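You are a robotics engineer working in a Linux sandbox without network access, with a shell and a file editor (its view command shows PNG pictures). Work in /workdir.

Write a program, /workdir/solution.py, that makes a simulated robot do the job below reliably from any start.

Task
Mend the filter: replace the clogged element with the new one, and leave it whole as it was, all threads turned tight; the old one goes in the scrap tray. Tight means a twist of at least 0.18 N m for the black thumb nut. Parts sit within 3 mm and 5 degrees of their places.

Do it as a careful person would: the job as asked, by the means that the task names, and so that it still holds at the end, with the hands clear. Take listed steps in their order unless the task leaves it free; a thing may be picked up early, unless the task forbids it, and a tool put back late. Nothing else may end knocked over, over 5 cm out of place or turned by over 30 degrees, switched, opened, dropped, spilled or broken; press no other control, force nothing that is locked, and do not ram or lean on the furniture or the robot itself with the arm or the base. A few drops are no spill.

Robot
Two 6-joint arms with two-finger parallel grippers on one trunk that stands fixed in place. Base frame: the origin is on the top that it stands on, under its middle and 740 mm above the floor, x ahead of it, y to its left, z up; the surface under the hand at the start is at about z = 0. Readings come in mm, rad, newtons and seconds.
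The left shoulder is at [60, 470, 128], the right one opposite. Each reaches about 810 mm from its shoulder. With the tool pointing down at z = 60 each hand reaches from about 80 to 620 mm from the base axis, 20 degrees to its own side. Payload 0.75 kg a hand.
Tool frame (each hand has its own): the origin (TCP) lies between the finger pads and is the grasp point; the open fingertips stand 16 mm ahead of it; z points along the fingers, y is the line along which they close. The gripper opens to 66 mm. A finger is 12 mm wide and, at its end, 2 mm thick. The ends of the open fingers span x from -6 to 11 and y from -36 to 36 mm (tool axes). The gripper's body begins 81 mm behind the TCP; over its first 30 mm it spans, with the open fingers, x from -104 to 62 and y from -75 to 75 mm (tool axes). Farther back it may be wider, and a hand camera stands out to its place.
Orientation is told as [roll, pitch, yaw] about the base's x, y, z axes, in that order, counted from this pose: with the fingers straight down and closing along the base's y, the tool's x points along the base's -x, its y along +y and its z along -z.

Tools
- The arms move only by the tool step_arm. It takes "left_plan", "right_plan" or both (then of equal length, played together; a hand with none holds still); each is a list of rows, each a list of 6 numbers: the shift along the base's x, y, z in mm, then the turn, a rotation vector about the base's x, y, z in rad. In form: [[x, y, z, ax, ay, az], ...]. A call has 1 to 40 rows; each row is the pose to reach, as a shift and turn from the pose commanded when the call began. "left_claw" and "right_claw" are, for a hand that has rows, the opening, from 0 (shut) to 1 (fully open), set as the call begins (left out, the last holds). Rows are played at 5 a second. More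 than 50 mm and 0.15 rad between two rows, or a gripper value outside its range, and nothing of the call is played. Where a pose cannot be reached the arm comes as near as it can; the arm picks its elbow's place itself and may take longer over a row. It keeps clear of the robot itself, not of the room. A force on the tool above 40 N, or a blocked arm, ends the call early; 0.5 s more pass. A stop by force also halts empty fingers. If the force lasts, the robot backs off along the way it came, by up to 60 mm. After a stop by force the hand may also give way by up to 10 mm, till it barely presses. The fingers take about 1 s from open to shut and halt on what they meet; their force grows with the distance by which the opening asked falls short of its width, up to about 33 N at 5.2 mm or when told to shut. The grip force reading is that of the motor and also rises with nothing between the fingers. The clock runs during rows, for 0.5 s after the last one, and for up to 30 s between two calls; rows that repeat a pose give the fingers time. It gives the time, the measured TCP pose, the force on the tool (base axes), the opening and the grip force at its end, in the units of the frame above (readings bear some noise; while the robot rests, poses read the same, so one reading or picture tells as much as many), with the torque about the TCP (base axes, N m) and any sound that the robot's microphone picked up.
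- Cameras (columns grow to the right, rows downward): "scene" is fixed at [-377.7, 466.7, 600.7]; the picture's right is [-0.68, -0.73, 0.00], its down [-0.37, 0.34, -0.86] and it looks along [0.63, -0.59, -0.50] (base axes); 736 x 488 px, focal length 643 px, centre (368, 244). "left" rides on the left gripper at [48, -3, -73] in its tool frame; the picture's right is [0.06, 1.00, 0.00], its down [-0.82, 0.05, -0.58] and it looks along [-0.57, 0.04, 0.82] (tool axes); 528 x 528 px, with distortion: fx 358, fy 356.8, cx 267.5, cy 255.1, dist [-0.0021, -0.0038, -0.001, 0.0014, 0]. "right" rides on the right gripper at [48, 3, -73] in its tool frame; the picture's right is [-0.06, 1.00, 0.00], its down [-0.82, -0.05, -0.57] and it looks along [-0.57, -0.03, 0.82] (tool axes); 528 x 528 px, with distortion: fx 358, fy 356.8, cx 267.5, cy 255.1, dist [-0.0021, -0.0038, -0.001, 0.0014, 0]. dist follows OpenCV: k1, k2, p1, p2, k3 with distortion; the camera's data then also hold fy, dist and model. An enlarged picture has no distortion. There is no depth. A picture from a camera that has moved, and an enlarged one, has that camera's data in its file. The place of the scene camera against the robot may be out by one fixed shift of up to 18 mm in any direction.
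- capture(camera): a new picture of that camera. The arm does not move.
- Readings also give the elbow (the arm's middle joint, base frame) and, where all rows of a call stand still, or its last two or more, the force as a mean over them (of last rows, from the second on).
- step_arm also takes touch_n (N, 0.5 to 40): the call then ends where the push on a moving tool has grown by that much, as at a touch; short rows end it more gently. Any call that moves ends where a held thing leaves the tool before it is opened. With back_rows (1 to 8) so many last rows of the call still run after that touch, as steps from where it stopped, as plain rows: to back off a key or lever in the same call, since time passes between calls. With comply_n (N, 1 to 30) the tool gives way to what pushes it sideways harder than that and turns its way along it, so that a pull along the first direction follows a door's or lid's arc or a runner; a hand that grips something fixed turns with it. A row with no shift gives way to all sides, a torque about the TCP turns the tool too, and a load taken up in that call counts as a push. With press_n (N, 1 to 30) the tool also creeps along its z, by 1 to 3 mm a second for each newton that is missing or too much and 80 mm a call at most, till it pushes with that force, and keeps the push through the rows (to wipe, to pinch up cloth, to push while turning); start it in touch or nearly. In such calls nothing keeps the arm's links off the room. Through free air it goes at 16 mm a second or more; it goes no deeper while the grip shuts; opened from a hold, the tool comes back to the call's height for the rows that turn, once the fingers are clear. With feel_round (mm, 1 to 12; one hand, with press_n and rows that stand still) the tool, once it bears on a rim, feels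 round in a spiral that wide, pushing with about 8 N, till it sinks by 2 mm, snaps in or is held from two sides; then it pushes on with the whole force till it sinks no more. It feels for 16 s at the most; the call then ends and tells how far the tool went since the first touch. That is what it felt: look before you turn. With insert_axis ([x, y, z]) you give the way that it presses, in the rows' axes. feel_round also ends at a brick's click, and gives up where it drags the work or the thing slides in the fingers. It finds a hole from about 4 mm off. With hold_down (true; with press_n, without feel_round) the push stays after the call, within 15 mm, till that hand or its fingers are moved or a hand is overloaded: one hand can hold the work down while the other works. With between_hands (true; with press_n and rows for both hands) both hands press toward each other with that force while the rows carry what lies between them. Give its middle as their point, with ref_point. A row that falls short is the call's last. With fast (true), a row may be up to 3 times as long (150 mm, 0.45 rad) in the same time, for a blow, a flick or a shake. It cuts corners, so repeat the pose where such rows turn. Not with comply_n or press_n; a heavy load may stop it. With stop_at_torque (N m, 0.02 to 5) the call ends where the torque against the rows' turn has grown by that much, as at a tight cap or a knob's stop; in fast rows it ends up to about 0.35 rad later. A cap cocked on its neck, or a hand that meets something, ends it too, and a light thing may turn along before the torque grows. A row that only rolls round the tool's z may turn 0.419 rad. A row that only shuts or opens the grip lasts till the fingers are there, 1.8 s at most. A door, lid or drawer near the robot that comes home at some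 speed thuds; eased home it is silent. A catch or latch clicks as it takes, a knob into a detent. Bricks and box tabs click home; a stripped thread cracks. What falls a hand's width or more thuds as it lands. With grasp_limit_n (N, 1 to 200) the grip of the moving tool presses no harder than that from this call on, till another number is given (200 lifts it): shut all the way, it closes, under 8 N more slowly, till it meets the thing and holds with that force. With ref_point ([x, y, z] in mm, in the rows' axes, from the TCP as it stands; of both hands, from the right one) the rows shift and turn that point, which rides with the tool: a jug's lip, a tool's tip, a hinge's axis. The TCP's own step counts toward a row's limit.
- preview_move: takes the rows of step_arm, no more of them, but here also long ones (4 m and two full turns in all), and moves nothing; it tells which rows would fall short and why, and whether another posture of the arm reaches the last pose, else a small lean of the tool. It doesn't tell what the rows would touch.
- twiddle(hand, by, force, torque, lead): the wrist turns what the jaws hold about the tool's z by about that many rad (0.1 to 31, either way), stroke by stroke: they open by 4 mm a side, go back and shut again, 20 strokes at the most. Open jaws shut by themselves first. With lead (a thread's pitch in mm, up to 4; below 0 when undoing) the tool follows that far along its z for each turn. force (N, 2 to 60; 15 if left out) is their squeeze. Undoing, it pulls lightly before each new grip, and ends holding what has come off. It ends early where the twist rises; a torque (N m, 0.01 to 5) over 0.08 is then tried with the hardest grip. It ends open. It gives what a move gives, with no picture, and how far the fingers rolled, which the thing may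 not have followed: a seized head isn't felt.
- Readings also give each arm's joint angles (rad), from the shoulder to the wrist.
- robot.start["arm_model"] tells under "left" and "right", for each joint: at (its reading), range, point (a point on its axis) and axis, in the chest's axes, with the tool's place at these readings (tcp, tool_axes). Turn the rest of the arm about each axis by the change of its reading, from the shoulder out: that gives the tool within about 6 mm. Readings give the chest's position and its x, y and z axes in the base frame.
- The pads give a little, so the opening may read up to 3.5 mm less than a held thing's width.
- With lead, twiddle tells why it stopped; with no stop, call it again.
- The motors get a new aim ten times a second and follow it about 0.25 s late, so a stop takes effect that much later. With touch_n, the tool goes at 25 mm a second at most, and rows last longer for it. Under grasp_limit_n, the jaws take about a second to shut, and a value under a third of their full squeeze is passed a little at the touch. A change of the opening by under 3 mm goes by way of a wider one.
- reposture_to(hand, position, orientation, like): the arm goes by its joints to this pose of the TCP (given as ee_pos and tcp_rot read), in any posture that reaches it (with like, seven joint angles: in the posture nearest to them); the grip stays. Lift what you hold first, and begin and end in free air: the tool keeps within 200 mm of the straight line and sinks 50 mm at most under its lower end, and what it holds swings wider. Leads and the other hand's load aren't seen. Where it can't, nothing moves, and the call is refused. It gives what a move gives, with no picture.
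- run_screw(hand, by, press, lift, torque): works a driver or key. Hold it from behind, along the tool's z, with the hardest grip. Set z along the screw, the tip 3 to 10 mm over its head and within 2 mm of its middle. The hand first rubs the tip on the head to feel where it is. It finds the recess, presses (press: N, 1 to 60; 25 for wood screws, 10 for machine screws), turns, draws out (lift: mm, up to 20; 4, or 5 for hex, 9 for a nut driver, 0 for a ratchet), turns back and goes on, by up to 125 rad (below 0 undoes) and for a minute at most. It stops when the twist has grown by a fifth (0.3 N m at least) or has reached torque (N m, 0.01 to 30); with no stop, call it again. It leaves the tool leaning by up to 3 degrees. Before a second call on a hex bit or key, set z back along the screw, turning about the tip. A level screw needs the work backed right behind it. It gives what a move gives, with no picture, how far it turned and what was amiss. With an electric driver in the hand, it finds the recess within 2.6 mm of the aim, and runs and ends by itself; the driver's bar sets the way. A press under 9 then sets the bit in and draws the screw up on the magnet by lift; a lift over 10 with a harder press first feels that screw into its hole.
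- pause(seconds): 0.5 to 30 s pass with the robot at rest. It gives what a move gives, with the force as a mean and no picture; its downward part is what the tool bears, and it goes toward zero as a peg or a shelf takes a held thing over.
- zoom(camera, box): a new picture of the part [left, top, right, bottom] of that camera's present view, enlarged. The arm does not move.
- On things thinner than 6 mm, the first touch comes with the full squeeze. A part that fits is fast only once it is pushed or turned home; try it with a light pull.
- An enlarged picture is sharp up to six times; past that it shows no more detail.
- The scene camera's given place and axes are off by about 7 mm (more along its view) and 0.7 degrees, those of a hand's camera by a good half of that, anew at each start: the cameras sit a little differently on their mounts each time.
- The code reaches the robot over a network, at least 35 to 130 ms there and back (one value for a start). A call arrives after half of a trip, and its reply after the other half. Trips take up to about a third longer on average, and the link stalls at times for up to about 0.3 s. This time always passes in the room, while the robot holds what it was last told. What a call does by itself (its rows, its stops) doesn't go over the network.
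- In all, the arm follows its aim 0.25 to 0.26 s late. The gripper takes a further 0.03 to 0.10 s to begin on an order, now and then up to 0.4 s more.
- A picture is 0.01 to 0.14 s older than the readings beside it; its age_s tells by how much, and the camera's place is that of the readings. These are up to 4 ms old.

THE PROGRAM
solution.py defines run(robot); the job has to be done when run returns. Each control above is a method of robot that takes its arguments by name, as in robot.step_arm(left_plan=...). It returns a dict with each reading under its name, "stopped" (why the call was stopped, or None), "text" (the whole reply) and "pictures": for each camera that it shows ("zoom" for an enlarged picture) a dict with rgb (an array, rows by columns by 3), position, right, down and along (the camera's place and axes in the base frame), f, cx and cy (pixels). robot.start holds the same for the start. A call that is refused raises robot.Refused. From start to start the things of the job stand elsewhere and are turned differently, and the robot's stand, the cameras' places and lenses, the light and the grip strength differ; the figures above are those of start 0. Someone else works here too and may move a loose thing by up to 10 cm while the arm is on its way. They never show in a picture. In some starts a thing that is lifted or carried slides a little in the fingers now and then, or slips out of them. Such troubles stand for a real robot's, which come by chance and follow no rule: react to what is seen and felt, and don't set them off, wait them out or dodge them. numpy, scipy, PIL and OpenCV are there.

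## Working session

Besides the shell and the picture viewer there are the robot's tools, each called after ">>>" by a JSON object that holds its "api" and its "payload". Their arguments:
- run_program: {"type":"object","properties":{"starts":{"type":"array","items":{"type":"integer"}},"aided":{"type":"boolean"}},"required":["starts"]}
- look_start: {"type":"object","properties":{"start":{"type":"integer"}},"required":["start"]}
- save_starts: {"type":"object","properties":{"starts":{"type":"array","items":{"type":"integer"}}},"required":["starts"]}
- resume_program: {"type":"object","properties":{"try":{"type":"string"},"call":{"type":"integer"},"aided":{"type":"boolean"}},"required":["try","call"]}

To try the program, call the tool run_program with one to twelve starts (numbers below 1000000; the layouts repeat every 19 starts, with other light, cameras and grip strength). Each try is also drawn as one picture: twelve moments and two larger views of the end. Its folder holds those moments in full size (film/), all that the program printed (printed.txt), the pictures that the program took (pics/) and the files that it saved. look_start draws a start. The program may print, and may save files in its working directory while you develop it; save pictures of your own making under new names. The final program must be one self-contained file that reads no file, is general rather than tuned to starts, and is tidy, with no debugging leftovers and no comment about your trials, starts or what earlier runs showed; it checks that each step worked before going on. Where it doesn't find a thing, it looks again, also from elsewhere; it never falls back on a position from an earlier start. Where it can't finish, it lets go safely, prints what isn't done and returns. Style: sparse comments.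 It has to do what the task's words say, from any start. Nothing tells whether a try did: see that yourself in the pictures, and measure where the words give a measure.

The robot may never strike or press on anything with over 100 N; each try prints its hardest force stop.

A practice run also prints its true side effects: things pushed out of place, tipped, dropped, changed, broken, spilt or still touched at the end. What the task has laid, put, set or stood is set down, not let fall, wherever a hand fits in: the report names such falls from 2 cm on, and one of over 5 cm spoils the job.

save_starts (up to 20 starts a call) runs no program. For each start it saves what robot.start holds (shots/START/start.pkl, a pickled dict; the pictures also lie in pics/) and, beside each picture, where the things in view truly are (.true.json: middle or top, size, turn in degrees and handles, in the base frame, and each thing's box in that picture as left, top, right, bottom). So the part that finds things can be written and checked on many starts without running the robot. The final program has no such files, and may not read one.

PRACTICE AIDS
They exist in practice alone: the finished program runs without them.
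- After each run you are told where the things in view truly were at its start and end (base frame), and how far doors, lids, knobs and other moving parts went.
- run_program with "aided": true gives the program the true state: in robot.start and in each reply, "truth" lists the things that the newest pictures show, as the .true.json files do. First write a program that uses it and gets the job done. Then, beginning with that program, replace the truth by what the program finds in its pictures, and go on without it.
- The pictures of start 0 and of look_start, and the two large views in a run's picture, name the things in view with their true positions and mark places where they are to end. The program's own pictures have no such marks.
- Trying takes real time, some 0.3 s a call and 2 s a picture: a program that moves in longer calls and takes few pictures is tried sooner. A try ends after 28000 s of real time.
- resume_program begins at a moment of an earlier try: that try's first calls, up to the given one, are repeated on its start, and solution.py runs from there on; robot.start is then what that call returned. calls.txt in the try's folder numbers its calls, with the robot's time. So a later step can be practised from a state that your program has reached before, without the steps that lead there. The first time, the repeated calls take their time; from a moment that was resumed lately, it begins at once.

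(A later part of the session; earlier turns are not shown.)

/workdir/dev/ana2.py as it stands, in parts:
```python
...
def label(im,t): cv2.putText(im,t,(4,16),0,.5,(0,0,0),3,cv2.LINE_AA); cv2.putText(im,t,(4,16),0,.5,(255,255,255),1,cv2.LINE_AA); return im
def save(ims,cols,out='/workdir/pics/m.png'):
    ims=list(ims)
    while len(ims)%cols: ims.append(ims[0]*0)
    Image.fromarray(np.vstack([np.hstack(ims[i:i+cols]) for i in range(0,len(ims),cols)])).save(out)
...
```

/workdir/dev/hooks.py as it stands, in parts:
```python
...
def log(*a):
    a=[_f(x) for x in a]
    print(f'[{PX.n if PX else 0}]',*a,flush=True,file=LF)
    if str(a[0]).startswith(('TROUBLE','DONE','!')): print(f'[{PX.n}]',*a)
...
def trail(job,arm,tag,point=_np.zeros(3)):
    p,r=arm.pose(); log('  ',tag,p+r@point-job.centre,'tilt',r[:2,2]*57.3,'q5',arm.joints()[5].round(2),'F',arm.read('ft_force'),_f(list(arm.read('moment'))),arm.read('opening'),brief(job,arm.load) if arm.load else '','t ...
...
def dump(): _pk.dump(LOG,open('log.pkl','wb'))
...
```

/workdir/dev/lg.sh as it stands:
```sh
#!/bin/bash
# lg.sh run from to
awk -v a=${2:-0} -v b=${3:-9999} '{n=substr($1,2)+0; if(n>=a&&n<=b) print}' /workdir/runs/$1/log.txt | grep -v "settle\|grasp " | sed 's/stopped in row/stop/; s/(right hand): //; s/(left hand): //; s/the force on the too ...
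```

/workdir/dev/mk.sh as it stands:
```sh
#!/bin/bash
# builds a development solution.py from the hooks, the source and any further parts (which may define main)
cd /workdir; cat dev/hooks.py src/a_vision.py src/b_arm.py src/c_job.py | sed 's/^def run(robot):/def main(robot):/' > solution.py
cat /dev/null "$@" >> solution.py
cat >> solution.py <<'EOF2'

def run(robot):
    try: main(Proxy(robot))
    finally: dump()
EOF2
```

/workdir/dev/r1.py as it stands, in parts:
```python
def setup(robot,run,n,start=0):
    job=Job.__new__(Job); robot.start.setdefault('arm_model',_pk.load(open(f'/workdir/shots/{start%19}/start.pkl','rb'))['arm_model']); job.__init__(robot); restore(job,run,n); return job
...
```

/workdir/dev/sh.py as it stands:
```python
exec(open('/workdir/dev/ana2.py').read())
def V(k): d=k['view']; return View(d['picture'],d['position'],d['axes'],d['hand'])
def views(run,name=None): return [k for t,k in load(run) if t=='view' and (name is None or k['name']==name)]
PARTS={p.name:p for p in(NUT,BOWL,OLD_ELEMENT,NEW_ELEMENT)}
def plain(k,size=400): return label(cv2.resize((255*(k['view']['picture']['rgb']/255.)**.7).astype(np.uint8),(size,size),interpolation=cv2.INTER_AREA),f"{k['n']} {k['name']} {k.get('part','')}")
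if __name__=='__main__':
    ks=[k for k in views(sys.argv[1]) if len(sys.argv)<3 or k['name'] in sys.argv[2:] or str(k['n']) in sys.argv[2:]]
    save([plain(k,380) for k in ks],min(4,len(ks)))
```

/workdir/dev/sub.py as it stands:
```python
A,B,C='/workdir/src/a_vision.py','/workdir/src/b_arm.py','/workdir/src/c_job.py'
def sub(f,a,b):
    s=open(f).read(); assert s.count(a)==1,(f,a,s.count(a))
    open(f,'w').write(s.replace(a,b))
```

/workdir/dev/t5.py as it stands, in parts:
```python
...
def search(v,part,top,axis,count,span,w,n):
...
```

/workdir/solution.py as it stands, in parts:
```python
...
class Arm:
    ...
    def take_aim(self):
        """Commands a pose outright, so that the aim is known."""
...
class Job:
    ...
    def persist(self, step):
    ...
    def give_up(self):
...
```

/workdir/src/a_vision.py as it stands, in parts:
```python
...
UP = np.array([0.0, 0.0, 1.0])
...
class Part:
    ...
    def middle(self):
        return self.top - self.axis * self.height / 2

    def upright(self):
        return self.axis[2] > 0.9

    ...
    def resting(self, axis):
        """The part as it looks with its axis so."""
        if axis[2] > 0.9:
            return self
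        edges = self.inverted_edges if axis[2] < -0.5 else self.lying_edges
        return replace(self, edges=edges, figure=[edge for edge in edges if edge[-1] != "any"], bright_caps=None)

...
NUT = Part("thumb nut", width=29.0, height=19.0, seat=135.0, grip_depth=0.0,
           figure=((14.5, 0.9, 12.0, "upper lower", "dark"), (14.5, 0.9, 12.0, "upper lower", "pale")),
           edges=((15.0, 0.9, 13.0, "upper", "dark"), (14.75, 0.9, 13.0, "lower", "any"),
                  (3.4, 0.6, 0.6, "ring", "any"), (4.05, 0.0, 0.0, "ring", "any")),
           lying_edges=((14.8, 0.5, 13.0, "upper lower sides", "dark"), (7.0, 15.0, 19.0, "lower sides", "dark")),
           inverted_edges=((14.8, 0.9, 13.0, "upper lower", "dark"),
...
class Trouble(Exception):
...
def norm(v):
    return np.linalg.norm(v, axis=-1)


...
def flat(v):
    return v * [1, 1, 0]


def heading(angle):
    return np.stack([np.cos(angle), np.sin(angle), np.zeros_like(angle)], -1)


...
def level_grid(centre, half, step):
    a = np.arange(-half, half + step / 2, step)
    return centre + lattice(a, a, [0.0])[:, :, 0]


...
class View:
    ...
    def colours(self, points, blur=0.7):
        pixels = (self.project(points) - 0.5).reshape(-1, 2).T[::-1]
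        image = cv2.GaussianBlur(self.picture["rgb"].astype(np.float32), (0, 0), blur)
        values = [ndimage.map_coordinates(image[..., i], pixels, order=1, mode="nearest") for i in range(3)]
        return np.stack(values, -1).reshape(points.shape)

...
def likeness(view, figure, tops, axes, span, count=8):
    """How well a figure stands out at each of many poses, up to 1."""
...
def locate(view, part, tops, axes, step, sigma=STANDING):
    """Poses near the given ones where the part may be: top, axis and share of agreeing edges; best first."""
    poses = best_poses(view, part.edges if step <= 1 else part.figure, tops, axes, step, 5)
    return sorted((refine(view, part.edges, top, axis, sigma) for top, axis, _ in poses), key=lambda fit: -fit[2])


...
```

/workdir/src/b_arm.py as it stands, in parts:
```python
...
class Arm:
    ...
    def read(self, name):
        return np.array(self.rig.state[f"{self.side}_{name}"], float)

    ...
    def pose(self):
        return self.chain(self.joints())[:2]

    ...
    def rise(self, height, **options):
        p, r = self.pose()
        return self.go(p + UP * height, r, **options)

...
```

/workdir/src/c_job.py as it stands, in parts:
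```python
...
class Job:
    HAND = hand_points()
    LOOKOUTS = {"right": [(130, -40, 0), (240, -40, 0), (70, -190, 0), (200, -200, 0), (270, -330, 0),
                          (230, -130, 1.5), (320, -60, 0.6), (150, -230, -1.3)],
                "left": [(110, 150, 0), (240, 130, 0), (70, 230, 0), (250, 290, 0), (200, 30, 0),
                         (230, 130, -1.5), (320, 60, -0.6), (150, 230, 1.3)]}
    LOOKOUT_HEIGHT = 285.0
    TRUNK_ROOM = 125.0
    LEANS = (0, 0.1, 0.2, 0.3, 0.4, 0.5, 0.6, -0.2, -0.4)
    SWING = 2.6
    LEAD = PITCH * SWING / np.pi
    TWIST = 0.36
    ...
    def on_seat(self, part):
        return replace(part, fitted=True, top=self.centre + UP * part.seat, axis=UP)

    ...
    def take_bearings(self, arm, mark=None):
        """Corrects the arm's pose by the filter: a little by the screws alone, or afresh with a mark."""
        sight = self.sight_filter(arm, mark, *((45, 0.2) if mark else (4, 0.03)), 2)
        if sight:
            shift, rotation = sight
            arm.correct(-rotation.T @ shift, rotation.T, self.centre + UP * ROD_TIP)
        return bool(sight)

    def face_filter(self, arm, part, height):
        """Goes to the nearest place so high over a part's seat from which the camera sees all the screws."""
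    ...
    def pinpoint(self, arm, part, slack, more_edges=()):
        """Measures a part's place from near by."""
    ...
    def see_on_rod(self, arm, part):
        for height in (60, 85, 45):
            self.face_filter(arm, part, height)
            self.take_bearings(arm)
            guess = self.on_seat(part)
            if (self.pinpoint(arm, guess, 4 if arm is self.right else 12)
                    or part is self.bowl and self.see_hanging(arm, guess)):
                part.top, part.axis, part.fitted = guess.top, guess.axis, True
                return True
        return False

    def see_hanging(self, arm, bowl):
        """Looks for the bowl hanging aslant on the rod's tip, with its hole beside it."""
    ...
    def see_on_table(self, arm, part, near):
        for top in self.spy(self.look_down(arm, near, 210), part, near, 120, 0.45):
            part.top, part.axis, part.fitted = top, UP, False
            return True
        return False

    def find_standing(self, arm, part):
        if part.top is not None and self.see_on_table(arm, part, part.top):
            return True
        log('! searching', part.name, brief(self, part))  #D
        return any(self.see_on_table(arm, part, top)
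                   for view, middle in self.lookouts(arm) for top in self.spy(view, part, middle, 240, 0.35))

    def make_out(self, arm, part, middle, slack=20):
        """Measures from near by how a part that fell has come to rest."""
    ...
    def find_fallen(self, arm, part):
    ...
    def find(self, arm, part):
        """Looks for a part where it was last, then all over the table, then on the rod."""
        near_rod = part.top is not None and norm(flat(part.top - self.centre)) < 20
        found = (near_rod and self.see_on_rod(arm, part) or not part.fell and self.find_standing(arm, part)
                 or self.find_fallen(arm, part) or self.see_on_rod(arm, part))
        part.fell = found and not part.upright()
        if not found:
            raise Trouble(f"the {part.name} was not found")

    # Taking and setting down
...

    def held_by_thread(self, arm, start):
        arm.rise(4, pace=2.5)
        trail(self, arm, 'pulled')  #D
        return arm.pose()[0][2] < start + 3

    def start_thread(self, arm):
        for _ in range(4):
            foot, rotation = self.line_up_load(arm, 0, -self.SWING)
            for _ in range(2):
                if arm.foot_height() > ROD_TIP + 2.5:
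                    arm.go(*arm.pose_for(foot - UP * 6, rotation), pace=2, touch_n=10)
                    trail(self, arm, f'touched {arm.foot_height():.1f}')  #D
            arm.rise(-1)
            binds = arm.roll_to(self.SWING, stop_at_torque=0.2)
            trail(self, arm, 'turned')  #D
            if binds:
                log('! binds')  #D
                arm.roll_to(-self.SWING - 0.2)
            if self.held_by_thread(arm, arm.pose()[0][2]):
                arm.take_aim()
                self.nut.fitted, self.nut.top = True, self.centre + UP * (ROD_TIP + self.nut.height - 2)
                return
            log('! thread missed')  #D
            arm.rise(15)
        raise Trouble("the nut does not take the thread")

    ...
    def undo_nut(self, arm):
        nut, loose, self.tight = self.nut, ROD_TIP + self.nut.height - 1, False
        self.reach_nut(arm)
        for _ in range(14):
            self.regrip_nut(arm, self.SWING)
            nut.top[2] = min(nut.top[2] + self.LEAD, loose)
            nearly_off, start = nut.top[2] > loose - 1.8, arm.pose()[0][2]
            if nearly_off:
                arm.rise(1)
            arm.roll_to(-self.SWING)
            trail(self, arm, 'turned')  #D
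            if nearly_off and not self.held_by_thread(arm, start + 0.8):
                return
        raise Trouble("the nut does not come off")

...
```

```bash
cd /workdir && cat > dev/t85.py <<'EOF'
import sys; sys.argv=sys.argv[:1]
exec(open('/workdir/dev/sh.py').read().split("if __name__")[0])
import glob,os,re
runs=[os.path.basename(r) for r in sorted(glob.glob('runs/04[789]_start*')+glob.glob('runs/05[01]_start*'))]
T=[];Fa=[]
for r in runs:
    vs=views(r,'pinpoint')
    ks=[k for k in vs if k['part']=='thumb nut' and k['top'][2]>100]
    bs=[k for k in vs if k['part']=='bowl' and k['top'][2]>100]
    bs=[bs[0]]+[k for k in bs if k['n']>150][-1:]
    for k,out in [(k,Fa if r=='051_start56968' and k['n']>270 else T) for k in ks]+[(k,Fa) for k in bs]:
        v=V(k); c=flat(k['top'])+UP*135
        fits=locate(v,NUT,level_grid(c,4,1.0)[...,None,:]+UP*np.arange(-6,13,2)[:,None],UP,1.0)
        if not fits: continue
        t,a,s=fits[0]; col=np.median(v.colours(t+10*heading(np.arange(7))),0)
        out.append([*(t-c),s,*col,col[2]-col[0],likeness(v,NUT.figure[:1],t,UP,1.2,16)])
T=np.array(T);Fa=np.array(Fa); np.set_printoptions(precision=2,suppress=True,linewidth=200)
print('true',len(T)); print(np.percentile(T,[0,5,50,95,100],axis=0))
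print('false',len(Fa)); print(Fa[np.argsort(-Fa[:,3])][:16])
EOF
time python3 dev/t85.py; grep -h -B1 -A4 "pulled" runs/04[6-9]*/log.txt runs/05*/log.txt >/dev/null; python3 - <<'EOF'
import glob,re,numpy as np
def vec(l): return np.array(re.search(r'\[([-0-9. ]+)\] tilt',l).group(1).split(),float)
def F(l): return float(re.search(r'F \[([-0-9. ]+)\]',l).group(1).split()[2])
for f in sorted(glob.glob('/workdir/runs/0[345][0-9]_start*/log.txt')):
    if int(f[14:17]) not in(37,)+tuple(range(46,70)): continue
    ls=open(f).read().split('=== stage take the thumb')[0].split('\n')
    pl=[i for i,l in enumerate(ls) if ' pulled ' in l]
    r=[(round(vec(ls[i-1])[2],1),round(vec(ls[i])[2]-vec(ls[i-1])[2],1),F(ls[i])) for i in pl]
    if any(x[1]>0.85 for x in r[:-1]) or r[-1][1]<3.2: print(f[14:-8],r)
EOF
```

```text
true 117
[[ -0.89  -0.9   -4.39   0.72  17.93  11.35   8.96 -17.49   0.79]
 [ -0.65  -0.69  -2.89   0.74  22.75  20.05  19.72 -12.88   0.85]
 [  0.65  -0.04  -2.24   0.78  31.76  27.8   29.68  -2.85   0.96]
 [  1.07   0.19   1.3    0.81  48.94  44.91  46.74   8.34   0.99]
 [  1.38   0.24   1.62   0.85  62.63  49.06  53.23  16.5    1.  ]]
false 124
[[ -7.99  -1.45  10.71   0.7   79.97  99.53 117.49  37.52   0.16]
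 [ -6.09  -1.17   7.2    0.7  135.06 139.84 156.02  20.97   0.3 ]
 [ -6.57  -1.94   7.24   0.69 121.84 149.02 203.42  81.58   0.1 ]
 [ -6.83  -1.     7.85   0.69 101.36 118.84 140.99  39.63   0.25]
 [ -6.59  -0.65   7.04   0.69 119.   122.77 137.7   18.69   0.25]
 [ -6.11  -1.51  12.8    0.67 126.68 157.53 217.27  90.6    0.06]
 [ -5.89  -1.6    6.96   0.66 128.09 158.88 218.04  89.95   0.09]
 [ -6.02  -1.6   13.57   0.66 129.34 160.01 221.02  91.68   0.07]
 [ -7.97  -2.21  10.31   0.65  80.7  122.01 178.95  98.25   0.18]
 [ -5.84  -0.97  11.96   0.65 122.57 151.79 209.3   86.73   0.07]
 [ -6.09  -1.3   13.18   0.65 124.66 153.92 213.17  88.51   0.07]
 [ -6.04  -1.18  11.79   0.63 123.84 153.58 213.04  89.2    0.06]
 [ -5.88  -1.35  12.27   0.62 124.06 152.59 212.21  88.15   0.07]
 [ -6.38  -1.48   7.7    0.61  96.4  136.25 198.75 102.35   0.04]
 [ -9.33  -0.73   6.11   0.52  72.   107.71 161.44  89.44   0.26]
 [ -9.7    0.29   2.72   0.51  83.33 102.82 122.89  39.56   0.06]]
037_start202 [(np.float64(141.9), np.float64(-0.1), -17.8), (np.float64(140.9), np.float64(0.1), -9.9), (np.float64(143.2), np.float64(2.4), -5.1)]
037_start207 [(np.float64(139.6), np.float64(0.1), -11.8), (np.float64(142.7), np.float64(0.0), -15.8), (np.float64(138.4), np.float64(3.0), -5.0), (np.float64(142.0), np.float64(4.3), -5.4)]
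046_start6322 [(np.float64(138.8), np.float64(0.1), -14.8), (np.float64(142.2), np.float64(1.5), -21.0), (np.float64(141.9), np.float64(4.6), -4.6)]
048_start20635 [(np.float64(141.5), np.float64(0.1), -21.1), (np.float64(140.0), np.float64(0.1), -22.4), (np.float64(141.5), np.float64(2.9), -3.7), (np.float64(144.6), np.float64(5.8), -2.0)]
050_start50362 [(np.float64(140.6), np.float64(0.0), -16.8), (np.float64(140.8), np.float64(0.1), -21.4), (np.float64(141.4), np.float64(3.0), -3.5), (np.float64(143.6), np.float64(4.2), -3.0)]
051_start56968 [(np.float64(140.6), np.float64(0.8), -23.2), (np.float64(139.8), np.float64(0.0), -23.7), (np.float64(142.5), np.float64(3.0), -4.6)]
051_start60271 [(np.float64(140.2), np.float64(0.2), -19.9), (np.float64(140.5), np.float64(0.9), -20.5), (np.float64(141.5), np.float64(0.1), -19.5), (np.float64(143.6), np.float64(6.1), -4.2)]
real	1m5.861s
user	1m2.020s
sys	0m2.606s
```

```bash
cd /workdir && cat > /tmp/e5.py <<'EOF'
exec(open('/workdir/dev/sub.py').read())
sub(C, '''    def held_by_thread(self, arm, start):
        arm.rise(4, pace=2.5)
        trail(self, arm, 'pulled')  #D
        return arm.pose()[0][2] < start + 3
''', '''    def held_by_thread(self, arm):
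        """Pulls lightly at the nut; a first pull may only take up slack."""
        for _ in range(2):
            start = arm.pose()[0][2]
            arm.rise(4, pace=2.5)
            trail(self, arm, 'pulled')  #D
            if arm.pose()[0][2] < start + 0.8:
                return True
        return False
''')
sub(C, '''self.held_by_thread(arm, arm.pose()[0][2]):''', '''self.held_by_thread(arm):''')
sub(C, '''            nearly_off, start = nut.top[2] > loose - 1.8, arm.pose()[0][2]
''', '''            nearly_off = nut.top[2] > loose - 1.8
''')
sub(C, '''self.held_by_thread(arm, start + 0.8):''', '''self.held_by_thread(arm):''')
sub(C, '''        for height in (60, 85, 45):
            self.face_filter(arm, part, height)
            self.take_bearings(arm)
            guess = self.on_seat(part)
            if (self.pinpoint(arm, guess, 4 if arm is self.right else 12)
                    or part is self.bowl and self.see_hanging(arm, guess)):
''', '''        slack = 4 if arm is self.right else 12
        for height in (60, 85, 45):
            self.face_filter(arm, part, height)
            self.take_bearings(arm)
            guess = self.on_seat(part)
            if (self.pinpoint(arm, guess, slack) and norm(flat(guess.top - self.centre)) < slack
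                    or part is self.bowl and self.see_hanging(arm, guess)):
''')
sub(C, '''(320, -60, 0.6), (150, -230, -1.3)],''', '''(320, -60, 0.6), (150, -230, -1.3), (40, -230, 3.1)],''')
EOF
python3 /tmp/e5.py; cat dev/r1.py; cat dev/cfg.py; grep -n "stage" runs/051_start56968/log.txt; sed -n 270,276p runs/051_start56968/calls.txt | cut -c1-150
```

```text
def setup(robot,run,n,start=0):
    job=Job.__new__(Job); robot.start.setdefault('arm_model',_pk.load(open(f'/workdir/shots/{start%19}/start.pkl','rb'))['arm_model']); job.__init__(robot); restore(job,run,n); return job
def peek(job,arm,tag,point=np.zeros(3)):
    job.rig.robot.zoom(camera=arm.side,box=[220,200,320,300]); trail(job,arm,tag,point)
RUN=('037_start200',190,200); SLIPS=[('bowl',-58,[3,2,0]),('bowl',22,[-3,3,0]),('bowl',22,[10,-12,0])]
12:[24] === stage find the filter
75:[100] === stage take the thumb nut off
91:[121] === stage take the bowl off
100:[130] === stage find the scrap tray
123:[161] === stage put the clogged element in the scrap tray
150:[193] === stage fit the new element
183:[235] === stage fit the bowl
270 451.4 s step_arm
271 452.4 s step_arm
272 454.2 s step_arm
273 454.9 s reposture_to
274 455.7 s reposture_to
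275 458.2 s step_arm
276 461.1 s step_arm
```

```bash
cd /workdir && cat > dev/r9.py <<'EOF'
def main(robot):
    job=setup(robot,'051_start56968',235,56968); PX.n=274
    job.nut.fitted,job.nut.top=True,job.centre+UP*140
    for arm in (job.right,job.left): arm.take_aim()
    ok=job.persist(job.fasten)
    if not ok: job.give_up()
    print('ok',ok)
EOF
dev/mk.sh dev/r1.py dev/r9.py; python3 -m py_compile solution.py
```

```text
(no output)
```

>>> {"api": "resume_program", "payload": {"try": "051_start56968", "call": 274}}

```text
start 56968: the program ran to its end; ended at 1125 s after 409 calls; force stops 0; side effects: none; picture: runs/052_start56968/film.png
truly, at the start (base frame, mm): element middle [70.0, -129.0, 28.0], turned -120.0 degrees; clear filter bowl middle [105.0, -10.0, 80.0], turned -90.0 degrees; black thumb nut middle [105.0, -10.0, 126.0], turned -90.0 degrees; clogged element middle [105.0, -10.0, 79.0], turned -90.0 degrees; scrap tray top [137.0, 131.0, 4.0], turned -107.0 degrees; filter leaflet middle [458.0, -15.0, 133.0], turned -98.0 degrees; scrap tray middle [137.0, 131.0, 18.0], turned -107.0 degrees
truly, at the end (base frame, mm): 
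[290] ! searching thumb nut 
[327] ! trouble the thumb nut needs a better grip
Looking again: the thumb nut needs a better grip.
[375] ! thread missed
[379] ! trouble the thumb nut needs a better grip
Looking again: the thumb nut needs a better grip.
[428] ! thread missed
[432] ! trouble the thumb nut needs a better grip
Looking again: the thumb nut needs a better grip.
[460] ! slid thumb nut [1.0 -0.5 3.2] [2.1 -2.6]
[470] ! thread missed
[474] ! trouble the thumb nut needs a better grip
Looking again: the thumb nut needs a better grip.
[508] ! trouble the thumb nut needs a better grip
Looking again: the thumb nut needs a better grip.
[534] ! slid thumb nut [1.0 -0.1 4.0] [0.0 -0.1]
[550] ! thread missed
[570] ! thread missed
[586] ! thread missed
[590] ! trouble the thumb nut needs a better grip
Looking again: the thumb nut needs a better grip.
[616] ! slid thumb nut [0.8 -0.1 4.3] [0.6 -0.1]
[627] ! thread missed
[640] ! thread missed
[654] ! thread missed
[668] ! thread missed
[669] ! trouble the nut does not take the thread
Looking again: the nut does not take the thread.
ok False
```

```bash
cd /workdir && dev/lg.sh 052_start56968 305 432 | grep -v "spot\|rotation" | cut -c1-135
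```

```text
[309] spy thumb nut [-97.1 -278.7 18.5] 0.52 0.36 112.62 
[312] spy thumb nut [-105.2 -269.3 20.9] 0.68 0.57 125.82 
[312] spy thumb nut [-99.6 -272.8 21.7] 0.62 0.34 119.19 
[316] pinpoint thumb nut [-105.6 -266.4 23.0] 0.63 
[320] pinpoint thumb nut [-106.5 -266.3 17.7] 0.76 
[327] load thumb nut [-0.1 -0.6 0.8] [3.8 -3.2] 0.71 
[327] ! trouble the thumb nut needs a better grip
[332] load thumb nut [-0.1 -0.3 0.6] [3.6 -2.3] 0.73 
[334] >> step_arm {'touch_n': 8} -> stop 13 touch
[335] down [1.2 1.0 -3.8] 
[341] spy thumb nut [188.8 -110.7 19.0] 0.67 0.57 0.00 
[341] spy thumb nut [193.1 -112.9 20.1] 0.56 0.38 0.00 
[344] pinpoint thumb nut [187.8 -107.5 22.1] 0.67 
[347] pinpoint thumb nut [190.6 -108.4 15.2] 0.69 
[361] load thumb nut [-2.1 -0.2 0.8] [1.8 -1.5] 0.76 
[362] filter 4 [-0.3 -0.8 -0.2] [-0.1 0.0 -0.2] 0.04
[369] aimed [-0.3 -0.1 130.9] tilt [-0.2 2.9] q5 -2.61 F [-0.4 2.6 -2.1] 0.20 -0.10 -0.02 28.0 t 637.50
[370] >> step_arm {'touch_n': 10} -> stop 10 touch
[371] touched 118.9 [1.6 0.2 138.7] tilt [-0.1 2.1] q5 -2.61 F [-0.2 -4.8 -3.0] 0.17 0.00 -0.01 28.0 t 641.00
[373] turned [-1.6 3.3 134.5] tilt [-0.1 2.6] q5 2.59 F [-0.4 1.5 -1.5] -0.08 0.00 0.04 28.0 t 645.70
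[374] pulled [-0.9 2.3 138.4] tilt [-0.1 2.2] q5 2.60 F [0.0 3.2 -3.4] 0.06 0.03 0.00 28.0 t 646.90
[375] pulled [-0.3 1.0 142.6] tilt [-0.1 2.1] q5 2.60 F [-0.3 0.1 -4.6] 0.21 -0.01 0.02 28.0 t 648.00
[375] ! thread missed
[379] load thumb nut [-2.2 -0.7 0.8] [0.9 -4.3] 0.77 
[379] ! trouble the thumb nut needs a better grip
[384] load thumb nut [-2.1 -0.5 0.7] [1.2 -2.9] 0.76 
[386] >> step_arm {'touch_n': 8} -> stop 13 touch
[387] down [1.1 1.4 -3.8] 
[393] spy thumb nut [189.6 -108.1 19.0] 0.72 0.65 0.00 
[396] pinpoint thumb nut [188.7 -105.8 22.0] 0.69 
[399] pinpoint thumb nut [191.1 -107.2 15.1] 0.72 
[413] load thumb nut [-1.7 -0.3 0.6] [0.9 -1.3] 0.71 
[414] filter 4 [0.4 0.3 0.2] [0.0 -0.1 -0.1] 0.04
[423] aimed [0.2 -0.2 129.4] tilt [-0.5 1.8] q5 -2.62 F [0.1 4.6 -0.3] -0.15 -0.01 -0.02 28.1 t 716.30
[424] touched 115.7 [1.7 2.4 135.3] tilt [-0.2 1.8] q5 -2.62 F [0.6 4.6 3.6] -0.18 0.03 0.01 28.1 t 718.90
[426] turned [-1.8 2.9 132.2] tilt [-0.4 2.0] q5 2.59 F [-2.0 0.3 1.5] -0.05 0.05 0.01 28.1 t 724.80
[427] pulled [-1.4 2.8 135.6] tilt [-0.4 2.1] q5 2.60 F [0.1 12.7 -2.1] -0.17 0.02 -0.01 28.1 t 726.00
[428] pulled [-1.5 1.9 138.1] tilt [-0.4 2.1] q5 2.60 F [0.2 3.0 -4.1] 0.27 -0.05 0.00 28.1 t 727.10
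[428] ! thread missed
[432] load thumb nut [-1.5 -0.6 0.8] [3.4 -3.3] 0.76 
[432] ! trouble the thumb nut needs a better grip
```

```bash
cd /workdir && dev/lg.sh 052_start56968 530 670 | grep "aimed\|touched\|turned\|load\|filter" | cut -c1-100
```

```text
[534] load thumb nut [0.1 -0.1 2.3] [0.0 -0.1] 0.81 
[535] filter 4 [0.2 0.1 -0.3] [-0.0 -0.0 0.0] 0.03
[545] aimed [0.2 1.1 129.5] tilt [0.0 0.0] q5 -2.61 F [0.5 -0.1 1.0] -0.16 -0.09 0.02 27.9 t 905.70
[546] touched 118.4 [-0.0 0.7 139.7] tilt [-0.0 0.4] q5 -2.61 F [0.7 5.9 5.3] -0.22 -0.04 -0.01 27.9
[548] turned [-0.6 1.3 134.1] tilt [-0.1 0.3] q5 2.60 F [-1.1 0.7 0.1] -0.12 -0.08 0.05 27.9 t 912.5
[554] load thumb nut [0.5 -0.2 2.7] [4.0 -0.5] 0.71 
[555] filter 4 [0.1 -0.2 0.1] [-0.0 -0.0 -0.0] 0.06
[565] aimed [-0.8 -0.2 131.5] tilt [2.0 4.2] q5 -2.59 F [0.1 0.2 -2.4] -0.13 0.04 -0.04 27.9 t 933.2
[566] touched 118.5 [-0.1 -0.5 140.2] tilt [2.3 3.7] q5 -2.58 F [-0.2 -5.1 1.1] 0.22 0.04 0.00 27.9 
[568] turned [-0.6 0.9 135.1] tilt [2.4 3.7] q5 2.59 F [0.6 3.6 4.6] 0.08 0.05 0.09 27.9 t 940.40
[574] load thumb nut [0.3 -0.6 2.6] [2.3 -3.2] 0.74 
[575] filter 4 [0.1 0.2 0.1] [0.0 0.0 0.1] 0.03
[581] aimed [-0.2 -0.1 130.6] tilt [-0.8 4.1] q5 -2.58 F [0.5 6.2 -0.5] -0.12 0.02 -0.01 27.9 t 957.
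[582] touched 118.7 [-0.1 0.7 140.2] tilt [-1.1 4.3] q5 -2.59 F [-0.4 2.1 3.2] -0.24 -0.06 0.00 27.9
[584] turned [-0.3 0.7 135.8] tilt [-1.4 4.1] q5 2.59 F [-1.3 -3.8 -1.3] 0.11 0.07 -0.02 27.9 t 964.
[590] load thumb nut [0.2 -0.9 2.7] [2.1 -5.0] 0.78 
[595] load thumb nut [0.4 -0.3 2.6] [3.1 -2.4] 0.75 
[616] load thumb nut [1.1 -0.1 3.4] [0.6 -0.1] 0.75 
[617] filter 4 [-0.1 -0.1 0.0] [-0.0 0.0 -0.0] 0.02
[621] aimed [-0.0 -0.1 129.6] tilt [0.5 0.9] q5 -2.60 F [1.8 12.6 1.2] -0.18 0.07 0.05 27.8 t 1022.0
[623] touched 119.0 [-0.4 -3.2 141.4] tilt [0.5 0.2] q5 -2.59 F [-0.7 -7.5 -3.4] 0.21 -0.03 0.02 27.
[625] turned [-0.4 0.2 139.0] tilt [0.6 1.1] q5 2.59 F [-0.8 -1.5 0.5] 0.23 -0.05 -0.01 27.8 t 1030.
[631] load thumb nut [1.3 -0.2 3.2] [0.7 -0.7] 0.77 
[632] filter 4 [-0.1 0.2 0.1] [0.0 0.0 0.0] 0.03
[635] aimed [0.1 0.4 131.2] tilt [-0.1 1.4] q5 -2.59 F [0.2 12.9 1.5] -0.17 0.09 -0.02 27.8 t 1043.7
[636] touched 117.8 [-0.6 -0.9 140.0] tilt [0.1 1.4] q5 -2.59 F [-0.6 -3.6 3.7] 0.26 0.08 0.01 27.8 
[638] turned [-0.1 -0.0 134.4] tilt [0.2 1.3] q5 2.59 F [0.9 5.7 4.2] -0.20 -0.06 0.02 27.8 t 1050.9
[644] load thumb nut [1.1 -0.0 3.4] [-0.2 -0.0] 0.76 
[645] filter 4 [0.0 -0.3 -0.1] [-0.1 0.0 0.0] 0.03
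[648] aimed [-0.2 -0.3 128.9] tilt [-0.3 -0.2] q5 -2.60 F [1.1 11.9 1.7] -0.22 0.04 -0.02 27.8 t 106
[650] touched 116.9 [0.0 0.0 139.3] tilt [0.1 0.3] q5 -2.60 F [0.1 -2.8 -2.9] 0.21 0.01 0.02 27.8 t 
[652] turned [0.3 0.4 134.6] tilt [0.2 0.2] q5 2.60 F [-0.4 -4.1 -1.3] 0.24 -0.12 0.02 27.8 t 1072.4
[658] load thumb nut [1.0 0.0 3.4] [-0.7 0.2] 0.71 
[659] filter 4 [0.0 0.1 0.2] [-0.0 -0.0 -0.1] 0.06
[662] aimed [-0.2 -0.0 127.5] tilt [-0.3 -0.8] q5 -2.60 F [0.2 3.2 4.1] -0.20 -0.05 0.01 27.8 t 1086
[664] touched 118.9 [-1.3 -1.9 141.3] tilt [-0.3 -1.1] q5 -2.60 F [0.3 1.6 0.0] -0.19 0.09 -0.02 27.
[666] turned [-3.0 -0.5 141.0] tilt [-0.4 -0.6] q5 2.59 F [0.0 5.9 3.9] -0.19 0.02 0.07 27.8 t 1093.
```

```bash
cd /workdir && python3 dev/sh.py 052_start56968 316 320 327 344 347 361 534 658
```

```text
(no output)
```

View /workdir/pics/m.png

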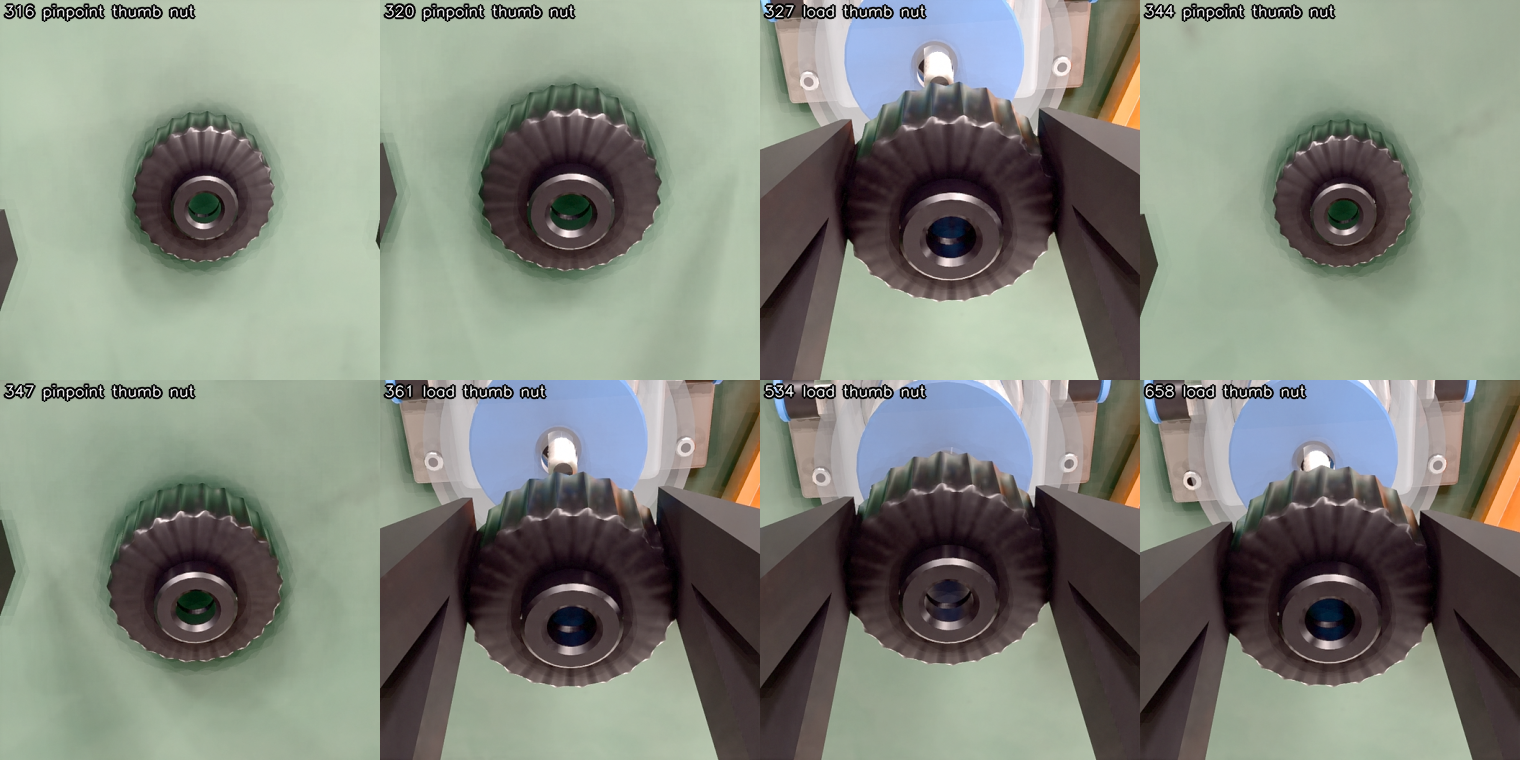

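```bash
cd /workdir && cat > dev/t86.py <<'EOF'
import sys; sys.argv=sys.argv[:1]
exec(open('/workdir/dev/sh.py').read().split("if __name__")[0])
import glob,os,re
runs=[os.path.basename(r) for r in sorted(glob.glob('runs/04[789]_start*')+glob.glob('runs/05[012]_start*'))]
T=[];I=[]
inv=NUT.resting(-UP)
for r in runs:
    ks=[k for k in views(r,'pinpoint') if k['part']=='thumb nut' and k['top'][2]<60]
    for k in ks:
        v=V(k); c=k['top']
        f=locate(v,NUT,level_grid(c,12,1.0)[...,None,:]+UP*np.arange(-6,7,2)[:,None],UP,1.0)
        if not f or f[0][2]<0.6: continue
        t,a,s=f[0]
        g=locate(v,inv,level_grid(t-UP*19,6,1.0)[...,None,:]+UP*np.arange(-6,9,2)[:,None],-UP,1.0)
        (I if r.startswith('052') else T).append([s,g[0][2] if g else 0,v.position[2]])
T=np.array(T);I=np.array(I); np.set_printoptions(precision=2,suppress=True,linewidth=200)
print(len(T)); print(np.percentile(T,[0,5,50,95,100],axis=0)); d=T[:,1]-T[:,0]; print(T[np.argsort(-d)[:6]]); print(I)
EOF
time python3 dev/t86.py
```

```text
120
[[  0.68   0.45  83.15]
 [  0.76   0.53  87.34]
 [  0.85   0.62 108.74]
 [  0.88   0.69 130.18]
 [  0.9    0.75 133.88]]
[[  0.68   0.66 126.3 ]
 [  0.83   0.75 121.49]
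 [  0.76   0.67 118.05]
 [  0.76   0.66 122.08]
 [  0.76   0.67 122.04]
 [  0.77   0.67 127.69]]
[[  0.63   0.77 118.61]
 [  0.76   0.82  91.  ]
 [  0.67   0.85 118.02]
 [  0.69   0.84  89.19]
 [  0.69   0.79 118.11]
 [  0.72   0.82  88.99]
 [  0.63   0.8  117.93]
 [  0.75   0.86  84.86]
 [  0.66   0.82 120.47]
 [  0.71   0.84  81.16]
 [  0.7    0.84 115.65]
 [  0.76   0.83  89.18]
 [  0.67   0.82 115.79]
 [  0.75   0.83  89.67]]
real	1m44.855s
user	1m27.800s
sys	0m2.978s
```

```bash
cd /workdir && cat > /tmp/e6.py <<'EOF'
exec(open('/workdir/dev/sub.py').read())
sub(C, '''        found = (near_rod and self.see_on_rod(arm, part) or not part.fell and self.find_standing(arm, part)
                 or self.find_fallen(arm, part) or self.see_on_rod(arm, part))
        part.fell = found and not part.upright()
        if not found:
            raise Trouble(f"the {part.name} was not found")
''', '''        if not (near_rod and self.see_on_rod(arm, part)):
            part.fell |= near_rod
            searches = [self.find_fallen, self.find_standing] if part.fell else [self.find_standing, self.find_fallen]
            if not any(search(arm, part) for search in searches + [self.see_on_rod]):
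                raise Trouble(f"the {part.name} was not found")
        part.fell = not part.upright()
''')
sub(C, '''            part.top, part.axis, part.fitted = top, UP, False
            return True
''', '''            part.top, part.axis, part.fitted = top, UP, False
            if part.fell:
                self.make_out(arm, part, part.middle())
            return True
''')
EOF
python3 /tmp/e6.py; cat > dev/t87.py <<'EOF'
import sys; sys.argv=sys.argv[:1]
exec(open('/workdir/dev/sh.py').read().split("if __name__")[0])
import glob,os,re
ims=[]
for r in sorted(glob.glob('runs/0[3-5]*_start*')):
    r=os.path.basename(r)
    if not os.path.exists(f'runs/{r}/log.txt') or 'make out bowl' not in open(f'runs/{r}/log.txt').read(): continue
    lines={int(l.split(']')[0][1:]):l for l in open(f'runs/{r}/log.txt') if 'make out bowl' in l}
    for k in views(r,'fallen'):
        if k['part']!='bowl': continue
        m=re.findall(r'\[([-0-9. ]+)\]',lines[k['n']])
        if len(m)<3 or abs(float(m[2].split()[2]))<5: continue
        print(r,lines[k['n']].strip()[:150]); ims.append(label(plain(k,300),'\n'+r[4:]) if 0 else plain(k,300)); k['run']=r
        import pickle; pickle.dump(k,open(f'/tmp/fb_{r}_{k["n"]}.pkl','wb'))
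save(ims,5)
EOF
python3 dev/t87.py
```

```text
031_start64 [139] !  make out bowl [140.9 -139.7 40.6] [0.4 0.0 -10.0] 0.47 0.47 T[ 234 -367   29] tilt 90 yaw 3.0
034_start64 [136] !  make out bowl [241.0 -269.7 40.4] [-0.0 0.0 10.0] 0.61 0.56 T[ 241 -278   36] tilt 0 yaw -89.0
035_start64 [188] !  make out bowl [193.4 -228.2 40.2] [-0.0 0.0 10.0] 0.62 0.56 T[ 194 -237   36] tilt 0 yaw -143.0
039_start65 [182] !  make out bowl [306.6 -98.6 41.2] [-0.0 0.0 -10.0] 0.80 0.47 T[ 303 -115   36] tilt 180 yaw 31.0
039_start65 [232] !  make out bowl [323.7 -210.4 44.5] [0.0 -0.0 10.0] 0.71 0.54 T[ 316 -226   36] tilt 0 yaw 161.0
044_start200 [280] !  make out bowl [238.3 -8.3 62.6] [0.1 0.2 -10.0] 0.23 0.19 T[204 -10  92] tilt 10 yaw -90.0
044_start200 [368] !  make out bowl [238.2 -7.8 62.9] [0.1 -0.1 -10.0] 0.22 0.18 T[204 -10  92] tilt 10 yaw -90.0
045_start200 [402] !  make out bowl [26.5 -34.6 40.8] [0.1 -0.0 10.0] 0.32 0.23 T[231 -31 115] tilt 56 yaw -109.0
045_start200 [525] !  make out bowl [25.0 -37.9 46.6] [0.1 -0.0 10.0] 0.28 0.26 T[231 -31 115] tilt 56 yaw -109.0
045_start200 [649] !  make out bowl [26.4 -35.0 43.0] [0.2 0.1 10.0] 0.31 0.24 T[231 -31 115] tilt 56 yaw -109.0
051_start58069 [218] !  make out bowl [283.7 -310.5 28.8] [0.0 -0.1 -10.0] 0.56 0.52
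051_start58069 [232] !  make out bowl [283.3 -310.2 31.1] [0.0 0.1 10.0] 0.63 0.52
051_start62473 [259] !  make out bowl [246.1 -235.6 35.8] [0.1 -0.1 10.0] 0.62 0.55
051_start65776 [116] !  make out bowl [109.5 -163.7 28.9] [0.0 0.0 -10.0] 0.50 0.50
051_start65776 [129] !  make out bowl [109.1 -164.6 31.7] [-0.0 0.0 10.0] 0.60 0.51
```

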